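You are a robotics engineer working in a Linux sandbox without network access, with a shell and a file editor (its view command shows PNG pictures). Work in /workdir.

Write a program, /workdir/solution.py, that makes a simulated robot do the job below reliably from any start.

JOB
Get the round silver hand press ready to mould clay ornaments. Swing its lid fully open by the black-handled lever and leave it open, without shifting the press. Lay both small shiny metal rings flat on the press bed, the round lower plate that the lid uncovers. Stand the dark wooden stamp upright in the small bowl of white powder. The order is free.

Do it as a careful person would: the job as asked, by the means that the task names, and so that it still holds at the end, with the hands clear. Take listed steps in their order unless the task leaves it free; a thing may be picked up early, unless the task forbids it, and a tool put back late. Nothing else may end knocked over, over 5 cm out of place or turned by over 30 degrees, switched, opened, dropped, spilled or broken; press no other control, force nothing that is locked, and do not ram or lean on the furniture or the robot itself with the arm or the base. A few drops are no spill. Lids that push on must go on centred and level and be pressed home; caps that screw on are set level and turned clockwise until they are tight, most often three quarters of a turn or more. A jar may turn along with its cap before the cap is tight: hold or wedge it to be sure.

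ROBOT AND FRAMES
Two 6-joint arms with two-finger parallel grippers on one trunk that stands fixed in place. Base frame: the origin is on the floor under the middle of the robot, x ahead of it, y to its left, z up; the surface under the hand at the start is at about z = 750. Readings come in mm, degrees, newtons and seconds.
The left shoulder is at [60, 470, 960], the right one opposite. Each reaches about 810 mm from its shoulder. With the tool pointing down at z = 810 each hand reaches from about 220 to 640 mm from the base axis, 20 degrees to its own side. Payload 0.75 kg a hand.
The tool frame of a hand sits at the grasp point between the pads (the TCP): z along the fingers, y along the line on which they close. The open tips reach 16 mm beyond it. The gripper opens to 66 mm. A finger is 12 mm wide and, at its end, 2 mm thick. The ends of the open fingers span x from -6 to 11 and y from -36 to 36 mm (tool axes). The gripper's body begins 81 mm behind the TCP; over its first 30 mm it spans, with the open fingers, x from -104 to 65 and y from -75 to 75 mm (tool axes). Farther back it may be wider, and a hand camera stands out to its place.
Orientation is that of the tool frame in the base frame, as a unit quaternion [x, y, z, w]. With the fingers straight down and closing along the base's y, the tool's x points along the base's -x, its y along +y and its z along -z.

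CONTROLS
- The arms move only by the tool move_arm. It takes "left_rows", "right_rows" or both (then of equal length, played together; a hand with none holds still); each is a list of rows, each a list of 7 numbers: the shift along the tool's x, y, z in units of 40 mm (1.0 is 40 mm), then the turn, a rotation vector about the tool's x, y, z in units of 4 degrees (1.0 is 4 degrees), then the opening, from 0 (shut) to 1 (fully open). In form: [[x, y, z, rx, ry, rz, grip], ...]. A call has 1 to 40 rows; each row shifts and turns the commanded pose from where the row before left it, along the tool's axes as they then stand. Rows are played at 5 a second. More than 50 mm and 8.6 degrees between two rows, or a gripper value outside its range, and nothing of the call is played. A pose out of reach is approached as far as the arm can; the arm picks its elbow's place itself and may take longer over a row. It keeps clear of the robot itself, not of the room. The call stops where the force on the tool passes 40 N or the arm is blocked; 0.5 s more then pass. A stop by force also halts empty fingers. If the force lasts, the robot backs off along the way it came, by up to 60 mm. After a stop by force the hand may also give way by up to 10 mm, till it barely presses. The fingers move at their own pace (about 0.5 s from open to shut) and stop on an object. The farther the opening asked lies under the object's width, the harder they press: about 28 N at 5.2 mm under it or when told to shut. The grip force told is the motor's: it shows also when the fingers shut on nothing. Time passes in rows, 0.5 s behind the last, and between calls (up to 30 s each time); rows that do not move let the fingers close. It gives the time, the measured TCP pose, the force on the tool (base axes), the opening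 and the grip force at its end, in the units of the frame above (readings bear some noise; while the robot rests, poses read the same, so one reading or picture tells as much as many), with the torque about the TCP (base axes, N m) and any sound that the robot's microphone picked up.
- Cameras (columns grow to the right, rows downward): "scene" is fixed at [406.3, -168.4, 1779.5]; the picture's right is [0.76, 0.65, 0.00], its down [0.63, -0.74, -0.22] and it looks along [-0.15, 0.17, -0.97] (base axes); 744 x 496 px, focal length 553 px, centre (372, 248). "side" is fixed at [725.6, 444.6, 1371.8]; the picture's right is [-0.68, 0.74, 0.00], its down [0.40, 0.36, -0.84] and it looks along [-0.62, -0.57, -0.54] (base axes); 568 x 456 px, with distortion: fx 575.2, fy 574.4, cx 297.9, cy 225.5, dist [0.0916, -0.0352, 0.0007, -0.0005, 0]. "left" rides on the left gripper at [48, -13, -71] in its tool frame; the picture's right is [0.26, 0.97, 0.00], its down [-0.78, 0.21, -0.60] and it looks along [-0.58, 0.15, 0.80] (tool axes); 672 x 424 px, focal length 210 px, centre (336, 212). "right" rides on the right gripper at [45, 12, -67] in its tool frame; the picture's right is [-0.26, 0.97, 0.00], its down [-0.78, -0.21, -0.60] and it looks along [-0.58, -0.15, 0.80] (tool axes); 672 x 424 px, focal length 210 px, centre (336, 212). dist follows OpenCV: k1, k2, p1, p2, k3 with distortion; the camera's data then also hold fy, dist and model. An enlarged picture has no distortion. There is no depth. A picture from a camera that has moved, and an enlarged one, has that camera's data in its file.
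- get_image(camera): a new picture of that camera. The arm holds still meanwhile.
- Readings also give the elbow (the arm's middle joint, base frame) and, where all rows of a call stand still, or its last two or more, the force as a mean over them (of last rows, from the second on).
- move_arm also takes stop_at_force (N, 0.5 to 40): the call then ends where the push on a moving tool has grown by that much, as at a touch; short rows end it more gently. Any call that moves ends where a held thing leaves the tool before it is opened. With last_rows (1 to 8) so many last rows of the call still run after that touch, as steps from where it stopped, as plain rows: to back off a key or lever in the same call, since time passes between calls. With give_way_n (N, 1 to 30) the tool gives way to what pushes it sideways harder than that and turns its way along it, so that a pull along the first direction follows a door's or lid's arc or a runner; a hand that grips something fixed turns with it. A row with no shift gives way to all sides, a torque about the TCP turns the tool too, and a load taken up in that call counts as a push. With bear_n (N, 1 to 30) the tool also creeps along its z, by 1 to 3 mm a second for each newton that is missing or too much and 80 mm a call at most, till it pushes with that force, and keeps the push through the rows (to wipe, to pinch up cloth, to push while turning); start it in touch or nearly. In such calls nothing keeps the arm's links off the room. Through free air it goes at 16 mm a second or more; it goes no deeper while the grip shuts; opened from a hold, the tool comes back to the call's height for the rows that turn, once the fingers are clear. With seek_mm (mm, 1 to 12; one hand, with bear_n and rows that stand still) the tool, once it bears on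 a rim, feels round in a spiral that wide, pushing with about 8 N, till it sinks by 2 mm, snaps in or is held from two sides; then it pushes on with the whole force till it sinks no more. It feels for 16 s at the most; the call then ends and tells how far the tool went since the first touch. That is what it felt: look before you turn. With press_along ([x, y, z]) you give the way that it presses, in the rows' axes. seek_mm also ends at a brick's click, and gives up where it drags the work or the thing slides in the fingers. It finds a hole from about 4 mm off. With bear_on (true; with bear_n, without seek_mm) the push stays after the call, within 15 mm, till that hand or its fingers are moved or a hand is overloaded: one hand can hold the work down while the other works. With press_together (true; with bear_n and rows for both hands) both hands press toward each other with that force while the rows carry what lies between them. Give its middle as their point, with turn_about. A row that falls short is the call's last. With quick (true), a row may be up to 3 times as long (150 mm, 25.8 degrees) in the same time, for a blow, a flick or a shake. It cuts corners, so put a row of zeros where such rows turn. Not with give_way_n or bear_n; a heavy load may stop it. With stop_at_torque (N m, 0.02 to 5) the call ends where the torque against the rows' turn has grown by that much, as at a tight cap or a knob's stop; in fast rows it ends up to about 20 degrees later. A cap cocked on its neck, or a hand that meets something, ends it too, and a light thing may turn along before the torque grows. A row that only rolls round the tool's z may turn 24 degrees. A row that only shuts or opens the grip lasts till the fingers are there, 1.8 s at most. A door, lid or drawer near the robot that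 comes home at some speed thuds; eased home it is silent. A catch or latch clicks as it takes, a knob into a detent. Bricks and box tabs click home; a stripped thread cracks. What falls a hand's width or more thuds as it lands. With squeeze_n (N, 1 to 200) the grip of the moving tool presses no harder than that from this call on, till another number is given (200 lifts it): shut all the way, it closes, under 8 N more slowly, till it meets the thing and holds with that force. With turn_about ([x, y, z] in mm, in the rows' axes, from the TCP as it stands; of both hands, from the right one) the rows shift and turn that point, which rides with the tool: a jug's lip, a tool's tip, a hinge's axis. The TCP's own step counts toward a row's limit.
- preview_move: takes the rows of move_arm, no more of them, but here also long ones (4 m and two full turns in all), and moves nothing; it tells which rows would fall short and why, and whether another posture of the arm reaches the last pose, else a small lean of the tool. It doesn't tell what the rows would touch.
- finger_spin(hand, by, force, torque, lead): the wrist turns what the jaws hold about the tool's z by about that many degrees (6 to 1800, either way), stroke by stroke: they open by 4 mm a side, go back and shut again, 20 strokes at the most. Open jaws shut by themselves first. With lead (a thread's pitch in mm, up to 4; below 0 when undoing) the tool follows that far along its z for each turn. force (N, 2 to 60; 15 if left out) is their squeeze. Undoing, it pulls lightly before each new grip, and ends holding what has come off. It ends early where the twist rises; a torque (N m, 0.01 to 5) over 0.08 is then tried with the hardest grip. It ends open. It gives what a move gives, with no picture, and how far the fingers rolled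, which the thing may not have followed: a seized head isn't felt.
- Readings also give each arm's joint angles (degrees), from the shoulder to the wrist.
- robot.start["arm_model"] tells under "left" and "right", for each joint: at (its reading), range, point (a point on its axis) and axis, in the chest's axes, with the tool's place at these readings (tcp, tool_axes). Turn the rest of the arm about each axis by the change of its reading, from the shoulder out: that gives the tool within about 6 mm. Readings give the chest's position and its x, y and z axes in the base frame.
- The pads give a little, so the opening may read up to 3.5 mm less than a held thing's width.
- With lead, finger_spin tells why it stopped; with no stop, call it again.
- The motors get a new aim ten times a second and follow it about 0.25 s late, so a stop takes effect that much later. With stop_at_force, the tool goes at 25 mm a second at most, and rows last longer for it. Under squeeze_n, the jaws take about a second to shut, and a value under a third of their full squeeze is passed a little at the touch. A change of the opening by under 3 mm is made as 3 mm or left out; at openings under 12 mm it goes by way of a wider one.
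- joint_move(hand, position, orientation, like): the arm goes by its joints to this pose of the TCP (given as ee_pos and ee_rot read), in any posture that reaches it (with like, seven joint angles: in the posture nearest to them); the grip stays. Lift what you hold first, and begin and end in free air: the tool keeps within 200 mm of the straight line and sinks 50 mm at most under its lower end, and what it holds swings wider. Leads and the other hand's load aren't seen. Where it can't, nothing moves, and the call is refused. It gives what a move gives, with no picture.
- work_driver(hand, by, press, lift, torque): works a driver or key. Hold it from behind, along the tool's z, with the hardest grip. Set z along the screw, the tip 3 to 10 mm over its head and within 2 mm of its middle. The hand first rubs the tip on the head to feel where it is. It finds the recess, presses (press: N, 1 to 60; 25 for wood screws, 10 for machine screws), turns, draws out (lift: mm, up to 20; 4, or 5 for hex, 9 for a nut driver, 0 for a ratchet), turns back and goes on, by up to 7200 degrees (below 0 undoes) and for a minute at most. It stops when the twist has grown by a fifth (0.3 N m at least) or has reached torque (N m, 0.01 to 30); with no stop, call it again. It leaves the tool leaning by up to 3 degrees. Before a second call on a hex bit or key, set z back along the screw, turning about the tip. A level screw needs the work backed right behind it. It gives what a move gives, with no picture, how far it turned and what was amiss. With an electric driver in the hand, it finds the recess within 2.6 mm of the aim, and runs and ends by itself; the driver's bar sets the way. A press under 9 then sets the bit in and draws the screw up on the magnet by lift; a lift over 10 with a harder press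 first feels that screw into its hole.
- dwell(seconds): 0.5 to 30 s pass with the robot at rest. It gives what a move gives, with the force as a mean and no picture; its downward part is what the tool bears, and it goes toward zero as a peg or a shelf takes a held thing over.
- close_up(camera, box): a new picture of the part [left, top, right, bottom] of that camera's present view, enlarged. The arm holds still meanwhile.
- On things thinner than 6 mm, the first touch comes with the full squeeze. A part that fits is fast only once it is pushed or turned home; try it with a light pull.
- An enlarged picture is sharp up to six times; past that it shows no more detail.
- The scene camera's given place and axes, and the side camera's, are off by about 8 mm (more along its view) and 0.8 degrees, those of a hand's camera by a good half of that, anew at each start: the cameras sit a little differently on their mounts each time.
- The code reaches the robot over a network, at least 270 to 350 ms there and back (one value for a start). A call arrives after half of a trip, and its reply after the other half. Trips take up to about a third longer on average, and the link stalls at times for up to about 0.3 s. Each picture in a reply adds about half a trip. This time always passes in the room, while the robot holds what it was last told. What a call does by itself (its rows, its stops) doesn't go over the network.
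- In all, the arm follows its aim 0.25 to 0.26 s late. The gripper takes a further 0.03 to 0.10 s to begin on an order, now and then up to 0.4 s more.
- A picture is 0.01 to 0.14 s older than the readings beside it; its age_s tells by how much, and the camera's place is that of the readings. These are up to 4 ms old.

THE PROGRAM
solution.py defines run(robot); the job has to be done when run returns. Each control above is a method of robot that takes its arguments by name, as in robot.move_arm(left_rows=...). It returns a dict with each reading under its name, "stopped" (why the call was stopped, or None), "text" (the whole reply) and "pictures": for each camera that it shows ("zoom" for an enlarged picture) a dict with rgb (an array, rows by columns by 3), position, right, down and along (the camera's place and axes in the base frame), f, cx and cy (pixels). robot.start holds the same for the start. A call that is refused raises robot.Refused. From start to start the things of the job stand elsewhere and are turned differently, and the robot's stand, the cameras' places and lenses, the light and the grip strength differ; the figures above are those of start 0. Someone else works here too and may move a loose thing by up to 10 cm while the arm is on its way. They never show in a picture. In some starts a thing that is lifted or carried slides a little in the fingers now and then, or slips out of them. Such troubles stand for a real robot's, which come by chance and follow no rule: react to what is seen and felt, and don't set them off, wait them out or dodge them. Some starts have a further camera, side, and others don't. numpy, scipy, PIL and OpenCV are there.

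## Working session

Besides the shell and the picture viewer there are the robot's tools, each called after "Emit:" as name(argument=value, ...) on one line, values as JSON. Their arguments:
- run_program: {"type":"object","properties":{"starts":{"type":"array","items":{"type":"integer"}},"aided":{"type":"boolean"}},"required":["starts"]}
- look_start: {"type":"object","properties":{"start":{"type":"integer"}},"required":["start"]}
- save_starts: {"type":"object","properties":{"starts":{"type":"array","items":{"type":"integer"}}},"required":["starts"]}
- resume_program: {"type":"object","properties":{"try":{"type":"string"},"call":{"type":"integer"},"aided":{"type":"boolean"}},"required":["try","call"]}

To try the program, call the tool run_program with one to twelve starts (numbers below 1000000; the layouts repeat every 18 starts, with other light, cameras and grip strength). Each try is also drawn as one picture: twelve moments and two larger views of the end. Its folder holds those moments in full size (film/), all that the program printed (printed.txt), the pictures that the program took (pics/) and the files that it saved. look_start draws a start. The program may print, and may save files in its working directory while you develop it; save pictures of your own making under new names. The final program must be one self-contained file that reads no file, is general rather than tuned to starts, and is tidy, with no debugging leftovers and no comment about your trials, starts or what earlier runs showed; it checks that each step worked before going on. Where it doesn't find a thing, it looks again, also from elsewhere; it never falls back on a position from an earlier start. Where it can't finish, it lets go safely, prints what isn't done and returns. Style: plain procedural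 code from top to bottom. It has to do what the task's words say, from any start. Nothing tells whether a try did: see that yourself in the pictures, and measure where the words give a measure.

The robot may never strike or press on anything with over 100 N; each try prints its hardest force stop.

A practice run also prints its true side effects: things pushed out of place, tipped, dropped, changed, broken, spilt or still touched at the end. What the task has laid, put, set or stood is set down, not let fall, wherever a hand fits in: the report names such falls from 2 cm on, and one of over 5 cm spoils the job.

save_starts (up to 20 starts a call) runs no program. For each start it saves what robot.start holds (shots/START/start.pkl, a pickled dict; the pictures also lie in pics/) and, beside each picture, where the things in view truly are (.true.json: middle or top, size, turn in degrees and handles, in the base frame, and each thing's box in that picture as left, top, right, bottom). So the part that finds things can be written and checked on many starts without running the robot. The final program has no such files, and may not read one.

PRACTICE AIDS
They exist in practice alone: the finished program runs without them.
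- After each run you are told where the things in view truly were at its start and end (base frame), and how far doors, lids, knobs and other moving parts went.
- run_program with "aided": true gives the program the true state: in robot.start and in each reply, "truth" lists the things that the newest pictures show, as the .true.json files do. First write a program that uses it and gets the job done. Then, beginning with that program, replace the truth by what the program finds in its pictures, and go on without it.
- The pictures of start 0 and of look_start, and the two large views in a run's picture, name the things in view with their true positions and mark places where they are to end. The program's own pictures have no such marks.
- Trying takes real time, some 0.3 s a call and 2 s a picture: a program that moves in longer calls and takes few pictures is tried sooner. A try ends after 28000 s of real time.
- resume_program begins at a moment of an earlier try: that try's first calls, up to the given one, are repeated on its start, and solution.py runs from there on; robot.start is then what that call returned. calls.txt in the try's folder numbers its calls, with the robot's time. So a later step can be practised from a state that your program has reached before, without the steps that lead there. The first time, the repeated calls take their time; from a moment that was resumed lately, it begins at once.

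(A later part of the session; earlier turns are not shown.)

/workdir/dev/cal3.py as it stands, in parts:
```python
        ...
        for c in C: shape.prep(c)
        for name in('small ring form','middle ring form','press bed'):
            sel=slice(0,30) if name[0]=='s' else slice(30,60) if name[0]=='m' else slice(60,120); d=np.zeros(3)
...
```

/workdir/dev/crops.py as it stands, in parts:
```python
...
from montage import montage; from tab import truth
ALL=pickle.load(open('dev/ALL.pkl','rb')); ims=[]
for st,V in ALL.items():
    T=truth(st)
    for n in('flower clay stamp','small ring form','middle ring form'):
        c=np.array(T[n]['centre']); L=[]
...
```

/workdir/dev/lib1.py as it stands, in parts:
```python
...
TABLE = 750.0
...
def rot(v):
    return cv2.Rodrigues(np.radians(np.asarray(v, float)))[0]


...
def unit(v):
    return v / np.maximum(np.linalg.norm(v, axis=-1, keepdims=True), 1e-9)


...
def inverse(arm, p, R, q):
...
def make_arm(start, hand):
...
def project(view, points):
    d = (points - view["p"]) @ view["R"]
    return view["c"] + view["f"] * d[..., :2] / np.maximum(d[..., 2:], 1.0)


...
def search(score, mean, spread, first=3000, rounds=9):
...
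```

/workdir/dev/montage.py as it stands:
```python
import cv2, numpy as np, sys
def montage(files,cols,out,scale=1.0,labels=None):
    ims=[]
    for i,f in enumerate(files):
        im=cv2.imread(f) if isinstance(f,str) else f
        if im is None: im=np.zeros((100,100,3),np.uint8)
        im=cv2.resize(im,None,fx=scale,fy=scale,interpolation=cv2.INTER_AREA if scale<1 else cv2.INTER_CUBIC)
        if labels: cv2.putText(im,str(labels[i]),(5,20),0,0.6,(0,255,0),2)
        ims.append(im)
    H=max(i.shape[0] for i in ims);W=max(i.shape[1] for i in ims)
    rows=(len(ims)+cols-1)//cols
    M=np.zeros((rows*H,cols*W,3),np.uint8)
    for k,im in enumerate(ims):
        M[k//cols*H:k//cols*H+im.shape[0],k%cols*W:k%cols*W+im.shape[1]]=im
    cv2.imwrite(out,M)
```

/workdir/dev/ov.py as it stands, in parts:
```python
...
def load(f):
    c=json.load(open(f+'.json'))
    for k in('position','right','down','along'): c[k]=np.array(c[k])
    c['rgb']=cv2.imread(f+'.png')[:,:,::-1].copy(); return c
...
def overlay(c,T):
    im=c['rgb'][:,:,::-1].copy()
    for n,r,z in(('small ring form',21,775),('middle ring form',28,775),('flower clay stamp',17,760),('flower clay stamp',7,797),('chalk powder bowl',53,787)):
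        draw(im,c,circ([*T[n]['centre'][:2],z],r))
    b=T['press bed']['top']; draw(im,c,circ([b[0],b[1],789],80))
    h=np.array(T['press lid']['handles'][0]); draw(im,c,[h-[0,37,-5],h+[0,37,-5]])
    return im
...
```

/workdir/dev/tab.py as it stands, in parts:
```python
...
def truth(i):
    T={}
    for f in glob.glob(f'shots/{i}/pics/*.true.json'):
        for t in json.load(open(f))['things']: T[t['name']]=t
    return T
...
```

View /workdir/dev/m1.png

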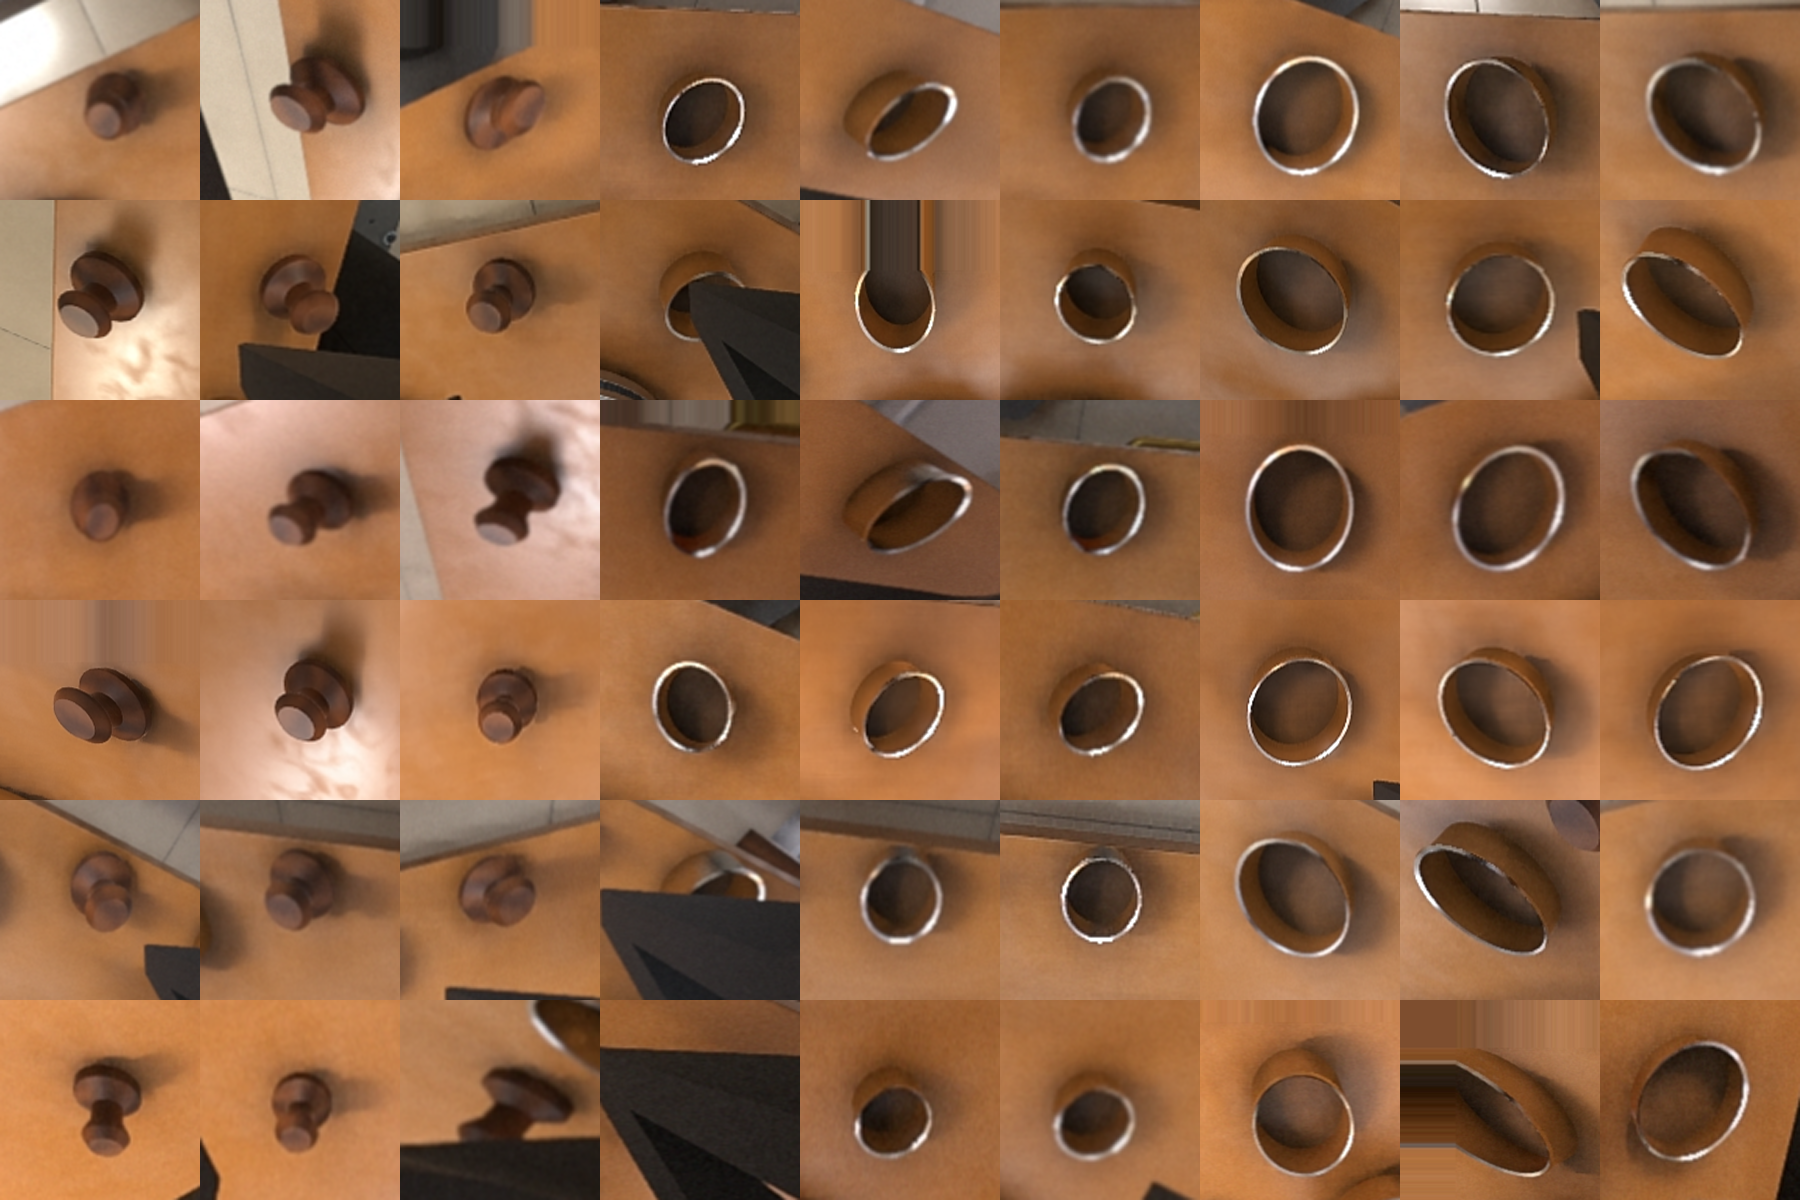

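```bash
cd /workdir; cat > dev/lidreach.py <<'E'
import sys,time,pickle; sys.path.insert(0,'dev')
from lib1 import *
np.set_printoptions(precision=0,suppress=True,linewidth=220)
S=pickle.load(open('shots/0/start.pkl','rb')); a=make_arm(S,'left')
def lp(c,th,rho,phi,out=232):
    L=rot(-th*X); r,f=np.radians([rho,phi]); z=np.cos(f)*np.array([np.sin(r),0,-np.cos(r)])-np.sin(f)*Y
    y=np.array([np.cos(r),0,np.sin(r)]); x=np.cross(y,z)
    if x[1]<0: x,y=-x,-y
    return np.array([c[0],c[1]+95,784])+L@[0,-out,27]+8*L@z, L@np.array([x,y,z]).T
for rho,p0,p1 in((30,40,0),(45,35,0),(45,30,30),(45,30,15),(55,30,15),(60,20,20),(60,35,10),(35,45,20)):
    print(rho,p0,p1)
    for c in((410,-10),(410,90),(460,-10),(460,90)):
        q=np.array([55,35,70,0,40,30.]); Q=[]
        for th in np.linspace(0,105,22):
            q=inverse(a,*lp(c,th,rho,p0+(p1-p0)*th/105),q)
            if q is None: break
            Q.append(q)
        if q is None: print('   ',c,'fail at',th); continue
        Q=np.array(Q); print('   ',c,Q[0],Q[10],Q[-1],'min elbow',Q[:,2].min().round(),'min pitch',abs(Q[:,4]).min().round(),'max step',abs(np.diff(Q,axis=0)).max().round())
E
python3 dev/lidreach.py
```

```text
30 40 0
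    (410, -10) [ 61.  60.  53.  -4.  18. -37.] [  53.   27.   98.  159.   22. -182.] [  29.   19.  134.  150.   79. -159.] min elbow 53.0 min pitch 2.0 max step 89.0
    (410, 90) [  55.   44.   86.   67.    3. -111.] [  44.   16.  117.  147.   32. -175.] [   9.   15.  141.  131.   88. -154.] min elbow 86.0 min pitch 3.0 max step 42.0
    (460, -10) [ 57.  69.  35.   4.  27. -48.] [  48.   32.   89.  142.   20. -167.] [  24.   23.  124.  145.   76. -154.] min elbow 35.0 min pitch 7.0 max step 34.0
    (460, 90) [ 50.  49.  76.  44.  10. -92.] [  39.   22.  107.  136.   32. -165.] [   7.   20.  130.  130.   84. -150.] min elbow 76.0 min pitch 9.0 max step 21.0
45 35 0
    (410, -10) [ 65.  61.  55. -57.  20.   7.] [  60.   29.   98. -153.   28.  130.] [  38.   15.  138. -186.   74.  194.] min elbow 55.0 min pitch 16.0 max step 16.0
    (410, 90) [  60.   45.   88. -121.   14.   70.] [  51.   17.  119. -172.   35.  147.] [  18.   10.  148. -206.   81.  200.] min elbow 88.0 min pitch 14.0 max step 12.0
    (460, -10) [ 60.  67.  42. -37.  21. -16.] [  54.   33.   90. -161.   23.  137.] [  32.   20.  129. -192.   70.  197.] min elbow 42.0 min pitch 11.0 max step 23.0
    (460, 90) [  55.   49.   80. -111.    9.   57.] [  45.   21.  111. -183.   31.  154.] [  14.   15.  138. -210.   77.  204.] min elbow 80.0 min pitch 9.0 max step 20.0
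45 30 30
    (410, -10) [ 66.  63.  50. -51.  27.   1.] [  57.   32.  101. -172.   42.  147.] [  42.   37.  127. -176.  113.  192.] min elbow 50.0 min pitch 15.0 max step 25.0
    (410, 90) [ 61.  46.  86. -95.  17.  46.] [  48.   21.  120. -185.   51.  156.] [  25.   34.  138. -191.  122.  196.] min elbow 86.0 min pitch 16.0 max step 19.0
    (460, -10) [ 62.  70.  34. -36.  30. -17.] [  52.   36.   93. -180.   38.  153.] [  37.   39.  118. -180.  107.  194.] min elbow 34.0 min pitch 10.0 max step 37.0
    (460, 90) [ 56.  50.  77. -81.  13.  28.] [  43.   26.  112. -193.   48.  161.] [  21.   36.  129. -193.  115.  198.] min elbow 77.0 min pitch 11.0 max step 29.0
45 30 15
    (410, -10) [ 66.  63.  50. -51.  27.   1.] [  59.   30.   99. -162.   33.  139.] [  40.   26.  134. -181.   96.  192.] min elbow 50.0 min pitch 17.0 max step 20.0
    (410, 90) [ 61.  46.  86. -95.  17.  46.] [  50.   18.  120. -178.   41.  152.] [  21.   23.  145. -198.  104.  196.] min elbow 86.0 min pitch 17.0 max step 16.0
    (460, -10) [ 62.  70.  34. -36.  30. -17.] [  53.   34.   92. -171.   29.  145.] [  35.   30.  125. -186.   90.  194.] min elbow 34.0 min pitch 11.0 max step 28.0
    (460, 90) [ 56.  50.  77. -81.  13.  28.] [  44.   23.  112. -187.   38.  158.] [  18.   26.  135. -201.   98.  199.] min elbow 77.0 min pitch 11.0 max step 22.0
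55 30 15
    (410, -10) [ 68.  64.  53. -76.  29.  21.] [  62.   32.   98. -148.   43.  124.] [  46.   25.  134. -165.   93.  188.] min elbow 53.0 min pitch 26.0 max step 12.0
    (410, 90) [  63.   47.   88. -116.   27.   62.] [  54.   21.  120. -162.   49.  137.] [  29.   21.  147. -182.  101.  194.] min elbow 88.0 min pitch 27.0 max step 9.0
    (460, -10) [ 63.  70.  40. -63.  27.   4.] [  57.   36.   91. -154.   37.  127.] [  40.   28.  126. -171.   88.  189.] min elbow 40.0 min pitch 22.0 max step 15.0
    (460, 90) [  58.   51.   80. -114.   22.   56.] [  48.   25.  112. -169.   45.  141.] [  24.   24.  138. -186.   95.  196.] min elbow 80.0 min pitch 22.0 max step 12.0
60 20 20
    (410, -10) [ 71.  71.  39. -70.  44.  12.] [  64.   33.   96. -137.   45.  115.] [  50.   28.  131. -157.   98.  186.] min elbow 39.0 min pitch 36.0 max step 11.0
    (410, 90) [ 67.  51.  82. -98.  38.  45.] [  57.   22.  118. -151.   51.  128.] [  34.   24.  145. -171.  106.  193.] min elbow 82.0 min pitch 37.0 max step 9.0
    (460, -10) [ 66.  84.  11. -56.  47.  -9.] [ 59. 114. -67. -31.  50. -11.] [  43.  142. -101.  -40.   27.   43.] min elbow -101.0 min pitch 27.0 max step 22.0
    (460, 90) [ 62.  54.  74. -96.  34.  39.] [  51.   25.  111. -158.   46.  131.] [  28.   27.  136. -177.  100.  193.] min elbow 74.0 min pitch 32.0 max step 10.0
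60 35 10
    (410, -10) [ 67.  63.  59. -99.  26.  40.] [  64.   34.   97. -143.   48.  119.] [  49.   21.  135. -159.   85.  185.] min elbow 59.0 min pitch 26.0 max step 11.0
    (410, 90) [  62.   48.   91. -135.   31.   78.] [  56.   23.  119. -156.   54.  132.] [  32.   15.  149. -175.   91.  192.] min elbow 91.0 min pitch 31.0 max step 6.0
    (460, -10) [ 62.  68.  47. -88.  21.  26.] [  58.   38.   90. -148.   42.  121.] [  42.   24.  127. -165.   80.  186.] min elbow 47.0 min pitch 21.0 max step 14.0
    (460, 90) [  57.   51.   83. -138.   25.   77.] [  50.   26.  112. -163.   50.  135.] [  26.   19.  140. -181.   86.  194.] min elbow 83.0 min pitch 25.0 max step 7.0
35 45 20
    (410, -10) [ 61.  59.  59.  -2.   7. -42.] [  53.   32.  100.  168.   41. -193.] [  35.   32.  130.  166.  104. -165.] min elbow 59.0 min pitch 2.0 max step 133.0
    (410, 90) [ 54.  45.  89. -28. -10. -20.] [ 44.  22. 119. -23. -52.  -8.] [  17.   29.  140.  -31. -112.   17.] min elbow 89.0 min pitch 10.0 max step 6.0
    (460, -10) [ 56.  66.  44.  12.  15. -59.] [  48.   36.   91.  159.   38. -185.] [  30.   35.  121.  163.   99. -162.] min elbow 44.0 min pitch 6.0 max step 46.0
    (460, 90) [  50.   49.   80.  110.    9. -161.] [  39.   27.  110.  149.   49. -181.] [  14.   32.  129.  148.  106. -158.] min elbow 80.0 min pitch 9.0 max step 15.0
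```

```bash
cd /workdir; cat > dev/lidreach.py <<'E'
import sys,time,pickle,itertools; sys.path.insert(0,'dev')
from lib1 import *
np.set_printoptions(precision=0,suppress=True,linewidth=220)
S=pickle.load(open('shots/0/start.pkl','rb')); a=make_arm(S,'left')
def lp(c,th,rho,phi,out=226):
    L=rot(-th*X); r,f=np.radians([rho,phi]); z=np.cos(f)*np.array([np.sin(r),0,-np.cos(r)])-np.sin(f)*Y
    y=np.array([np.cos(r),0,np.sin(r)]); x=np.cross(y,z)
    return np.array([c[0],c[1]+95,784])+L@[0,-out,27]+4*L@z, L@np.array([x,y,z]).T
B=np.array([p for b in(([30,65],[-35,10],[-111,-68]),([-25,25],[-75,75],[-111,-81]),([-104,0],[-30,30],[-111,-81])) for p in itertools.product(*b)])
for rho,p0,p1 in((0,45,-55),(15,40,-60),(25,35,-65),(25,40,-65),(35,30,-65),(35,35,-65),(45,30,-65),(35,35,-50)):
    p,R=lp((410,0),0,rho,p0); print(rho,p0,p1,'low',(p+B@R.T)[:,2].reshape(3,8).min(1),R[:,0].round(2)*100)
    for c in((410,-10),(410,90),(460,-10),(460,90)):
        q=np.array([55,35,70,0,40,30.]); Q=[]
        for th in np.linspace(0,105,22):
            q=inverse(a,*lp(c,th,rho,p0+(p1-p0)*th/105),q)
            if q is None: break
            Q.append(q)
        if q is None: print('   ',c,'fail at',th); continue
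        Q=np.array(Q); print('   ',c,Q[0],Q[10],Q[-1],'min elbow',Q[:,2].min().round(),'min pitch',abs(Q[:,4]).min().round(),'max step',abs(np.diff(Q,axis=0)).max().round())
E
python3 dev/lidreach.py
```

```text
0 45 -55 low [810. 848. 865.] [  0.  71. -71.]
    (410, -10) [ 53.  66.  39.  38.  43. -58.] [ 46.  33.  70.  44.  47. -66.] [ 23.  10. 105.  57.  57. -96.] min elbow 39.0 min pitch 43.0 max step 4.0
    (410, 90) [ 47.  48.  76.  58.  35. -87.] [ 37.  21.  91.  52.  48. -82.] [   8.    5.  111.   55.   68. -106.] min elbow 76.0 min pitch 35.0 max step 3.0
    (460, -10) fail at 0.0
    (460, 90) [ 43.  55.  62.  51.  41. -80.] [ 34.  28.  79.  49.  54. -80.] [   7.   13.  100.   54.   70. -104.] min elbow 62.0 min pitch 41.0 max step 3.0
15 40 -60 low [809. 833. 860.] [ 17.  77. -62.]
    (410, -10) [ 57.  61.  47.  20.  32. -51.] [ 52.  29.  76.  21.  34. -44.] [ 27.   6. 108.  49.  48. -75.] min elbow 47.0 min pitch 32.0 max step 4.0
    (410, 90) [ 51.  44.  82.  47.  20. -84.] [ 43.  15.  98.  36.  30. -64.] [ 11.  -0. 115.  50.  58. -88.] min elbow 82.0 min pitch 20.0 max step 4.0
    (460, -10) [ 53.  76.  18.  18.  47. -50.] [ 48.  36.  65.  23.  40. -47.] [ 24.  13.  97.  47.  52. -75.] min elbow 18.0 min pitch 39.0 max step 8.0
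    (460, 90) [ 47.  50.  70.  41.  27. -80.] [ 39.  22.  88.  36.  36. -66.] [ 10.   8. 104.  49.  60. -87.] min elbow 70.0 min pitch 27.0 max step 3.0
25 35 -65 low [810. 823. 855.] [ 24.  82. -52.]
    (410, -10) [ 60.  60.  49.  -2.  29. -36.] [ 56.  29.  76.  -5.  33. -17.] [ 30.   5. 106.  38.  45. -55.] min elbow 49.0 min pitch 29.0 max step 5.0
    (410, 90) [ 55.  43.  84.  14.  11. -56.] [ 48.  14.  99.   6.  25. -32.] [ 15.  -2. 115.  42.  53. -71.] min elbow 84.0 min pitch 11.0 max step 8.0
    (460, -10) [ 56.  71.  28.   3.  39. -43.] [ 52.  35.  65.   1.  37. -25.] [ 27.  12.  96.  37.  50. -56.] min elbow 28.0 min pitch 36.0 max step 5.0
    (460, 90) [ 50.  48.  73.  20.  17. -64.] [ 44.  20.  90.  13.  28. -41.] [ 13.   6. 104.  41.  56. -71.] min elbow 73.0 min pitch 17.0 max step 6.0
25 40 -65 low [803. 818. 852.] [ 27.  77. -58.]
    (410, -10) [ 59.  59.  54.   8.  21. -46.] [ 56.  28.  79.  -3.  29. -19.] [ 30.   5. 106.  38.  45. -55.] min elbow 54.0 min pitch 21.0 max step 6.0
    (410, 90) [ 53.  43.  86.  55.   9. -98.] [ 48.  14. 101.  12.  21. -38.] [ 15.  -2. 115.  42.  53. -71.] min elbow 86.0 min pitch 8.0 max step 14.0
    (460, -10) [ 55.  67.  37.  11.  31. -51.] [ 51.  34.  68.   3.  33. -27.] [ 27.  12.  96.  37.  50. -56.] min elbow 37.0 min pitch 30.0 max step 4.0
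    (460, 90) [ 49.  48.  76.  44.  15. -89.] [ 43.  20.  92.  18.  25. -47.] [ 13.   6. 104.  41.  56. -71.] min elbow 76.0 min pitch 14.0 max step 8.0
35 30 -65 low [810. 812. 848.] [ 29.  87. -41.]
    (410, -10) [ 64.  61.  50. -27.  29. -17.] [ 60.  29.  76. -27.  35.   7.] [ 32.   3. 108.  33.  41. -41.] min elbow 50.0 min pitch 29.0 max step 7.0
    (410, 90) [ 59.  43.  85. -52.  12.   6.] [ 53.  14. 100. -26.  24.   4.] [ 16.  -4. 116.  40.  49. -58.] min elbow 85.0 min pitch 12.0 max step 7.0
    (460, -10) [ 59.  69.  32. -17.  36. -30.] [ 55.  35.  66. -20.  37.  -3.] [ 28.  11.  97.  33.  45. -43.] min elbow 32.0 min pitch 36.0 max step 6.0
    (460, 90) [ 54.  48.  76. -27.  13. -22.] [ 48.  20.  92. -16.  25. -10.] [ 14.   4. 106.  39.  51. -59.] min elbow 76.0 min pitch 13.0 max step 6.0
35 35 -65 low [803. 808. 845.] [ 33.  82. -47.]
    (410, -10) [ 63.  59.  55. -26.  21. -18.] [ 60.  28.  79. -29.  31.   9.] [ 32.   3. 108.  33.  41. -41.] min elbow 55.0 min pitch 21.0 max step 7.0
    (410, 90) [ 57.  43.  88. -73.   5.  26.] [ 53.  13. 102. -28.  20.   5.] [ 16.  -4. 116.  40.  49. -58.] min elbow 88.0 min pitch 5.0 max step 7.0
    (460, -10) [ 58.  66.  40. -13.  27. -34.] [ 55.  34.  69. -21.  33.  -2.] [ 28.  11.  97.  33.  45. -43.] min elbow 40.0 min pitch 27.0 max step 6.0
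    (460, 90) [ 52.  47.  79. -12.   6. -38.] [ 48.  19.  94. -15.  21. -11.] [ 14.   4. 106.  39.  51. -59.] min elbow 79.0 min pitch 6.0 max step 15.0
45 30 -65 low [802. 796. 837.] [ 35.  87. -35.]
    (410, -10) [ 66.  60.  55. -54.  26.   4.] [ 64.  31.  76. -47.  39.  28.] [ 34.   2. 108.  25.  38. -24.] min elbow 55.0 min pitch 26.0 max step 9.0
    (410, 90) [ 61.  44.  88. -99.  17.  49.] [ 58.  15. 102. -55.  28.  35.] [ 19.  -6. 118.  35.  44. -44.] min elbow 88.0 min pitch 17.0 max step 10.0
    (460, -10) [ 61.  67.  41. -40.  28. -13.] [ 59.  36.  68. -40.  38.  19.] [ 30.  10.  98.  27.  42. -28.] min elbow 41.0 min pitch 28.0 max step 8.0
    (460, 90) [ 56.  48.  80. -86.  13.  33.] [ 52.  20.  94. -47.  26.  24.] [ 16.   3. 108.  35.  47. -46.] min elbow 80.0 min pitch 13.0 max step 9.0
35 35 -50 low [803. 808. 845.] [ 33.  82. -47.]
    (410, -10) [ 63.  59.  55. -26.  21. -18.] [ 59.  26.  85. -37.  20.  17.] [ 30.   0. 119.  65.  28. -72.] min elbow 55.0 min pitch 15.0 max step 14.0
    (410, 90) [ 57.  43.  88. -73.   5.  26.] [ 51.  12. 107. -38.   9.  14.] [ 13.  -6. 127.  67.  42. -85.] min elbow 88.0 min pitch 5.0 max step 17.0
    (460, -10) [ 58.  66.  40. -13.  27. -34.] [ 54.  31.  77. -22.  20.  -0.] [ 26.   8. 109.  62.  32. -71.] min elbow 40.0 min pitch 18.0 max step 11.0
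    (460, 90) [ 52.  47.  79. -12.   6. -38.] [ 46.  18.  99.  -7.  10. -20.] [ 11.   2. 117.  65.  44. -84.] min elbow 79.0 min pitch 6.0 max step 13.0
```

```bash
cd /workdir; cat > dev/lib2.py <<'E'
from lib1 import *


def circle(radius, height, n=32):
    a = np.linspace(0, 2 * np.pi, n, endpoint=False)
    e = np.stack([np.cos(a), np.sin(a), 0 * a], 1)
    return np.stack([radius * e + height * Z, np.cross(Z, e)], 1)


def stretch(a, b, n):
    return np.stack([np.linspace(a, b, n), np.tile(unit(np.subtract(b, a)), (n, 1))], 1)


def shape(edges, colour=None, skin=()):
    return {"edges": np.vstack(edges).astype(np.float32), "colour": colour, "skin": np.array(skin, np.float32)}


RED, WHITE, BLACK = 3, 4, 5
GRIP = np.array([[9 * np.cos(a), y, 61 + 9 * np.sin(a)] for y in (-113, -135, -156, -177) for a in np.arange(8) * np.pi / 4])
TONGUE = [stretch([x, -92, 15], [x, -155, 15], 8) for x in (-14, 14)]
SHAPES = {
    "small ring": shape([circle(20, 25)]),
    "large ring": shape([circle(27, 25)]),
    "stamp": shape([circle(17, 1.5, 14), circle(17, 9.5, 14), circle(11.4, 39.5, 14), circle(7.7, 47, 8)], RED,
                   np.vstack([circle(r, z, 7)[:, 0] for r, z in ((15, 3), (15, 9), (6, 23), (10, 39))])),
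    "bowl": shape([circle(52.5, 37)], WHITE, np.vstack([circle(r, 14, 8)[:, 0] for r in (12, 27)])),
    "lid": shape([circle(81.4, 35, 40)]),
    "press": shape([circle(81.4, 35, 48), *TONGUE], BLACK, GRIP),
}


def finger_mask(view, opening):
    arm, mask = view["arm"], np.zeros(view["rgb"].shape[:2], np.uint8)
    lens = dict(view, p=arm["lens"] + arm["fix"][6:9], R=rot(arm["fix"][9:]) @ arm["look"])
    corners = np.array([[7, 0.5, 17], [7, 2, 17], [-3.5, 0.3, 17], [-20, 4.5, -29], [-30, 6, -62], [13, 15, -13],
                        [16, 19, -22], [19, 30, -42], [19, 34, -62], [19, 8, -66]]) + [0, opening / 2, 0]
    for s in (-1, 1):
        cv2.fillConvexPoly(mask, cv2.convexHull(project(lens, corners * [1, s, 1]).astype(np.int32)), 1)
    return cv2.dilate(mask, np.ones((5, 5), np.uint8)) > 0


def cue_maps(view, opening, blur):
    rgb = cv2.GaussianBlur(view["rgb"].astype(np.float32), (0, 0), 0.7)
    r, g, b = np.moveaxis(rgb, 2, 0)
    gy, gx = np.gradient(np.log(rgb + 25), axis=(0, 1))
    a, c, t = [cv2.GaussianBlur(m.sum(2), (0, 0), blur) for m in (gx * gx - gy * gy, 2 * gx * gy, gx * gx + gy * gy)]
    t = np.sqrt(t * (t + 0.012)) + 1e-6
    free = ~finger_mask(view, opening)
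    hue, light = (g - b) / np.maximum(r - b, 1), rgb.mean(2)
    wood = free & (r - b > 0.4 * r) & (r > 90)
    hue_0, light_0 = np.median(hue[wood]), np.median(light[wood])
    ramp = lambda value, zero, one: np.clip((value - zero) / (one - zero), 0, 1)
    red = ramp(hue, hue_0 - 0.03, hue_0 - 0.12) * ramp(light / light_0, 1.05, 0.8) * ramp((r - b) / (r + 5), 0.1, 0.25)
    white = ramp(b / light_0, 1.1, 1.6) * ramp((r - b) / (r + 5), 0.3, 0.15)
    black = ramp(light / light_0, 0.85, 0.55) * ramp((r - b) / (r + 15), 0.5, 0.3)
    maps = np.stack([free, a / t, c / t, red, white, black], 2) * free[..., None]
    return np.pad(maps.astype(np.float32), ((1, 1), (1, 1), (0, 0)))


def lookup(view, maps, points):
    uv = view["c"].astype(np.float32) + view["f"] * points[..., :2] / np.maximum(points[..., 2:], 1)
    u, v = np.clip(uv[..., 0] + 1.5, 0, maps.shape[1] - 1), np.clip(uv[..., 1] + 1.5, 0, maps.shape[0] - 1)
    return maps[v.astype(int), u.astype(int)]


def likeness(views, name, poses, level=0):
    model, poses = SHAPES[name], np.atleast_2d(poses)
    turns = np.swapaxes(Rot.from_rotvec(poses[:, 3:], degrees=True).as_matrix(), 1, 2)
    sums = np.zeros((4, len(poses)))
    for view in views:
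        centre = ((poses[:, :3] - view["p"]) @ view["R"]).astype(np.float32)[:, None]
        near = (np.linalg.norm(centre[:, 0], axis=1) < 520) & (unit(centre[:, 0])[:, 2] > 0.3)
        R, centre, maps = (turns[near] @ view["R"]).astype(np.float32), centre[near], view["maps"][level]
        p, t = centre + model["edges"][:, 0] @ R, model["edges"][:, 1] @ R
        tx, ty = np.moveaxis(t[..., :2] * p[..., 2:] - p[..., :2] * t[..., 2:], 2, 0)
        cue = lookup(view, maps, p)
        sums[0, near] += ((cue[..., 1] * (ty * ty - tx * tx) - cue[..., 2] * 2 * tx * ty) / (tx * tx + ty * ty + 1e-6)).mean(1)
        sums[1, near] += cue[..., 0].mean(1)
        if model["colour"]:
            cue = lookup(view, maps, centre + model["skin"] @ R)
            sums[2, near] += cue[..., model["colour"]].mean(1)
            sums[3, near] += cue[..., 0].mean(1)
    floor = 0.55 + 0.1 * len(views)
    edge, colour = np.maximum(sums[0], 0) / np.maximum(sums[1], floor), sums[2] / np.maximum(sums[3], floor)
    return np.sqrt(edge * colour) if model["colour"] else edge


def refine(views, name, pose, spread, level=0):
    free, pose = np.flatnonzero(spread), np.array(pose, float)
    basis = np.eye(6)[free]
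    step, value = search(lambda s: likeness(views, name, pose + s @ basis, level), np.zeros(len(free)), np.array(spread)[free], 200 * len(free), 4 + len(free))
    return pose + step @ basis, value


def scan(views, name, low, high, height=TABLE, keep=4):
    grid = np.stack(np.meshgrid(*[np.arange(a, b + 1, 3.0) for a, b in zip(low, high)], height, 0, 0, 0), -1).reshape(-1, 6)
    values, found = likeness(views, name, grid, 1), []
    for _ in range(keep):
        best = grid[values.argmax()]
        values[np.linalg.norm(grid - best, axis=1) < 12] = -1
        found.append(refine(views, name, best, [2, 2, 0, 0, 0, 0]))
    return sorted(found, key=lambda f: -f[1])
E
cat > dev/det1.py <<'E'
import sys,time,pickle; sys.path.insert(0,'dev')
from lib2 import *
from montage import montage; from tab import truth
np.set_printoptions(precision=1,suppress=True,linewidth=220)
ALL=pickle.load(open('dev/ALL.pkl','rb')); ims=[]
NM={'small ring':'small ring form','large ring':'middle ring form','stamp':'flower clay stamp','bowl':'chalk powder bowl','lid':'press bed'}
for st,V in ALL.items():
    T=truth(st)
    for v in V: v['maps']=[cue_maps(v,66,b) for b in(.6,1.4)]
    W=[v for v in V if v['arm']['hand']=='right']
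    for n,tn in NM.items():
        t0=time.time(); f=scan(W,n,(150,-520),(580,300)); c=np.array(T[tn].get('centre',T[tn].get('top')))
        print(st,n,f[0][0][:2]-c[:2],[round(x[1],2) for x in f],[int(np.linalg.norm(x[0][:2]-c[:2])) for x in f],round(time.time()-t0,1),'single',[round(refine([v],n,f[0][0],[2,2,0,0,0,0])[1],2) for v in W])
    v=W[1+st%3]; m=v['maps'][0][1:-1,1:-1]; im=v['rgb'][...,::-1].copy(); im[(m[...,0]==0)]//=2; im[...,2][m[...,0]==0]+=60
    ims+=[im,(np.hypot(m[...,1],m[...,2])[...,None].repeat(3,2)*255).astype('uint8'),(m[...,[5,4,3]]*255).astype('uint8')]
montage(ims[:12],3,'dev/m1.png',.9)
E
python3 dev/det1.py | sed 's/np.float64//g'
```

```text
0 small ring [5.8 1.5] [(0.77), (0.49), (0.46), (0.39)] [6, 148, 160, 317] 0.9 single [(0.79), (0.0), (0.0), (0.0), (0.76), (0.0), (0.81), (0.88), (0.82)]
0 large ring [5.4 3.4] [(0.84), (0.39), (0.39), (0.37)] [6, 155, 158, 348] 0.7 single [(0.83), (0.66), (0.0), (0.0), (0.14), (0.0), (0.92), (0.86), (0.93)]
0 stamp [6.9 3. ] [(0.62), (0.54), (0.18), (0.16)] [7, 8, 135, 420] 1.7 single [(0.65), (0.61), (0.0), (0.6), (0.0), (0.73), (0.62), (0.65), (0.33)]
0 bowl [7.2 6.6] [(0.88), (0.8), (0.79), (0.78)] [9, 12, 6, 4] 1.1 single [(0.91), (0.88), (0.89), (0.93), (0.0), (0.89), (0.75), (0.88), (0.73)]
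0 lid [6.  1.2] [(0.71), (0.65), (0.59), (0.56)] [6, 7, 6, 2] 1.0 single [(0.61), (0.58), (0.3), (0.77), (0.82), (0.06), (0.52), (0.77), (0.81)]
3 small ring [-0.9 -0. ] [(0.79), (0.43), (0.42), (0.38)] [0, 134, 123, 129] 0.8 single [(0.87), (0.17), (0.0), (0.7), (0.88), (0.0), (0.87), (0.82), (0.77)]
3 large ring [-1.4  0.1] [(0.81), (0.4), (0.37), (0.37)] [1, 263, 122, 250] 0.8 single [(0.89), (0.88), (0.32), (0.69), (0.14), (0.42), (0.87), (0.85), (0.86)]
3 stamp [-1.  -1.3] [(0.6), (0.39), (0.39), (0.18)] [1, 3, 5, 410] 1.6 single [(0.66), (0.65), (0.17), (0.65), (0.0), (0.69), (0.63), (0.62), (0.3)]
3 bowl [-1.2  1.8] [(0.89), (0.88), (0.87), (0.81)] [2, 1, 3, 4] 1.1 single [(0.92), (0.91), (0.91), (0.11), (0.0), (0.39), (0.32), (0.44), (0.0)]
3 lid [-3.4 -1.1] [(0.73), (0.58), (0.5), (0.49)] [3, 8, 6, 10] 1.0 single [(0.0), (0.18), (0.87), (0.76), (0.79), (0.49), (0.41), (0.8), (0.71)]
5 small ring [3.5 2.4] [(0.79), (0.45), (0.43), (0.41)] [4, 168, 168, 182] 0.8 single [(0.0), (0.0), (0.0), (0.5), (0.78), (0.0), (0.27), (0.89), (0.82)]
5 large ring [5.1 1.8] [(0.82), (0.43), (0.42), (0.37)] [5, 318, 319, 327] 0.7 single [(0.16), (0.64), (0.0), (0.23), (0.0), (0.0), (0.93), (0.83), (0.94)]
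5 stamp [ 5.9 -0.4] [(0.61), (0.58), (0.23), (0.22)] [5, 5, 114, 118] 1.4 single [(0.67), (0.63), (0.59), (0.62), (0.0), (0.6), (0.65), (0.0), (0.0)]
5 bowl [5.6 3.5] [(0.89), (0.89), (0.89), (0.8)] [6, 7, 6, 1] 1.0 single [(0.93), (0.92), (0.89), (0.0), (0.0), (0.22), (0.82), (0.49), (0.0)]
5 lid [2.8 1.3] [(0.74), (0.69), (0.48), (0.32)] [3, 4, 4, 490] 0.9 single [(0.4), (0.29), (0.69), (0.75), (0.78), (0.27), (0.74), (0.67), (0.81)]
8 small ring [ 6.6 -1.7] [(0.82), (0.47), (0.43), (0.42)] [6, 201, 204, 211] 0.8 single [(0.0), (0.0), (0.0), (0.0), (0.83), (0.0), (0.57), (0.87), (0.83)]
8 large ring [5.6 0.7] [(0.87), (0.41), (0.38), (0.35)] [5, 267, 273, 201] 0.8 single [(0.9), (0.87), (0.0), (0.54), (0.38), (0.0), (0.91), (0.9), (0.94)]
8 stamp [5.  0.2] [(0.63), (0.44), (0.22), (0.21)] [5, 6, 150, 136] 1.5 single [(0.68), (0.71), (0.13), (0.68), (0.0), (0.71), (0.66), (0.67), (0.65)]
8 bowl [4.2 1.4] [(0.84), (0.82), (0.8), (0.73)] [4, 6, 4, 1] 1.0 single [(0.0), (0.89), (0.88), (0.91), (0.0), (0.96), (0.4), (0.85), (0.83)]
8 lid [ 4.7 -2.9] [(0.76), (0.68), (0.65), (0.58)] [5, 5, 7, 3] 1.0 single [(0.0), (0.18), (0.18), (0.78), (0.87), (0.0), (0.54), (0.74), (0.85)]
10 small ring [-2.2  0.9] [(0.76), (0.43), (0.42), (0.37)] [2, 198, 183, 299] 0.8 single [(0.82), (0.0), (0.0), (0.68), (0.77), (0.0), (0.83), (0.88), (0.38)]
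10 large ring [-2.6  1.5] [(0.8), (0.41), (0.36), (0.36)] [3, 213, 181, 355] 0.7 single [(0.83), (0.85), (0.0), (0.61), (0.0), (0.58), (0.87), (0.83), (0.88)]
10 stamp [-2.8  0.3] [(0.56), (0.45), (0.42), (0.17)] [2, 4, 6, 89] 1.6 single [(0.57), (0.63), (0.0), (0.64), (0.17), (0.0), (0.6), (0.63), (0.58)]
10 bowl [-2.7  2.6] [(0.89), (0.88), (0.79), (0.78)] [3, 3, 3, 7] 1.1 single [(0.94), (0.92), (0.91), (0.9), (0.0), (0.94), (0.32), (0.83), (0.74)]
10 lid [-4.5 -1.5] [(0.7), (0.65), (0.59), (0.56)] [4, 7, 6, 9] 1.1 single [(0.0), (0.0), (0.22), (0.7), (0.79), (0.0), (0.0), (0.73), (0.74)]
17 small ring [ 8.5 -2.9] [(0.75), (0.41), (0.37), (0.37)] [9, 353, 344, 359] 0.8 single [(0.85), (0.0), (0.0), (0.71), (0.82), (0.0), (0.84), (0.82), (0.0)]
17 large ring [ 8.8 -2. ] [(0.8), (0.4), (0.37), (0.36)] [9, 337, 124, 111] 0.7 single [(0.82), (0.88), (0.91), (0.87), (0.0), (0.88), (0.8), (0.8), (0.77)]
17 stamp [ 9.5 -5.4] [(0.58), (0.51), (0.41), (0.22)] [10, 8, 15, 249] 1.6 single [(0.59), (0.63), (0.61), (0.0), (0.0), (0.03), (0.51), (0.0), (0.0)]
17 bowl [ 5.8 -3.2] [(0.84), (0.82), (0.79), (0.76)] [6, 9, 7, 9] 1.0 single [(0.89), (0.85), (0.86), (0.91), (0.0), (0.88), (0.9), (0.8), (0.8)]
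17 lid [ 7.5 -4. ] [(0.75), (0.69), (0.62), (0.54)] [8, 9, 7, 10] 1.0 single [(0.74), (0.18), (0.82), (0.78), (0.75), (0.44), (0.45), (0.79), (0.82)]
```

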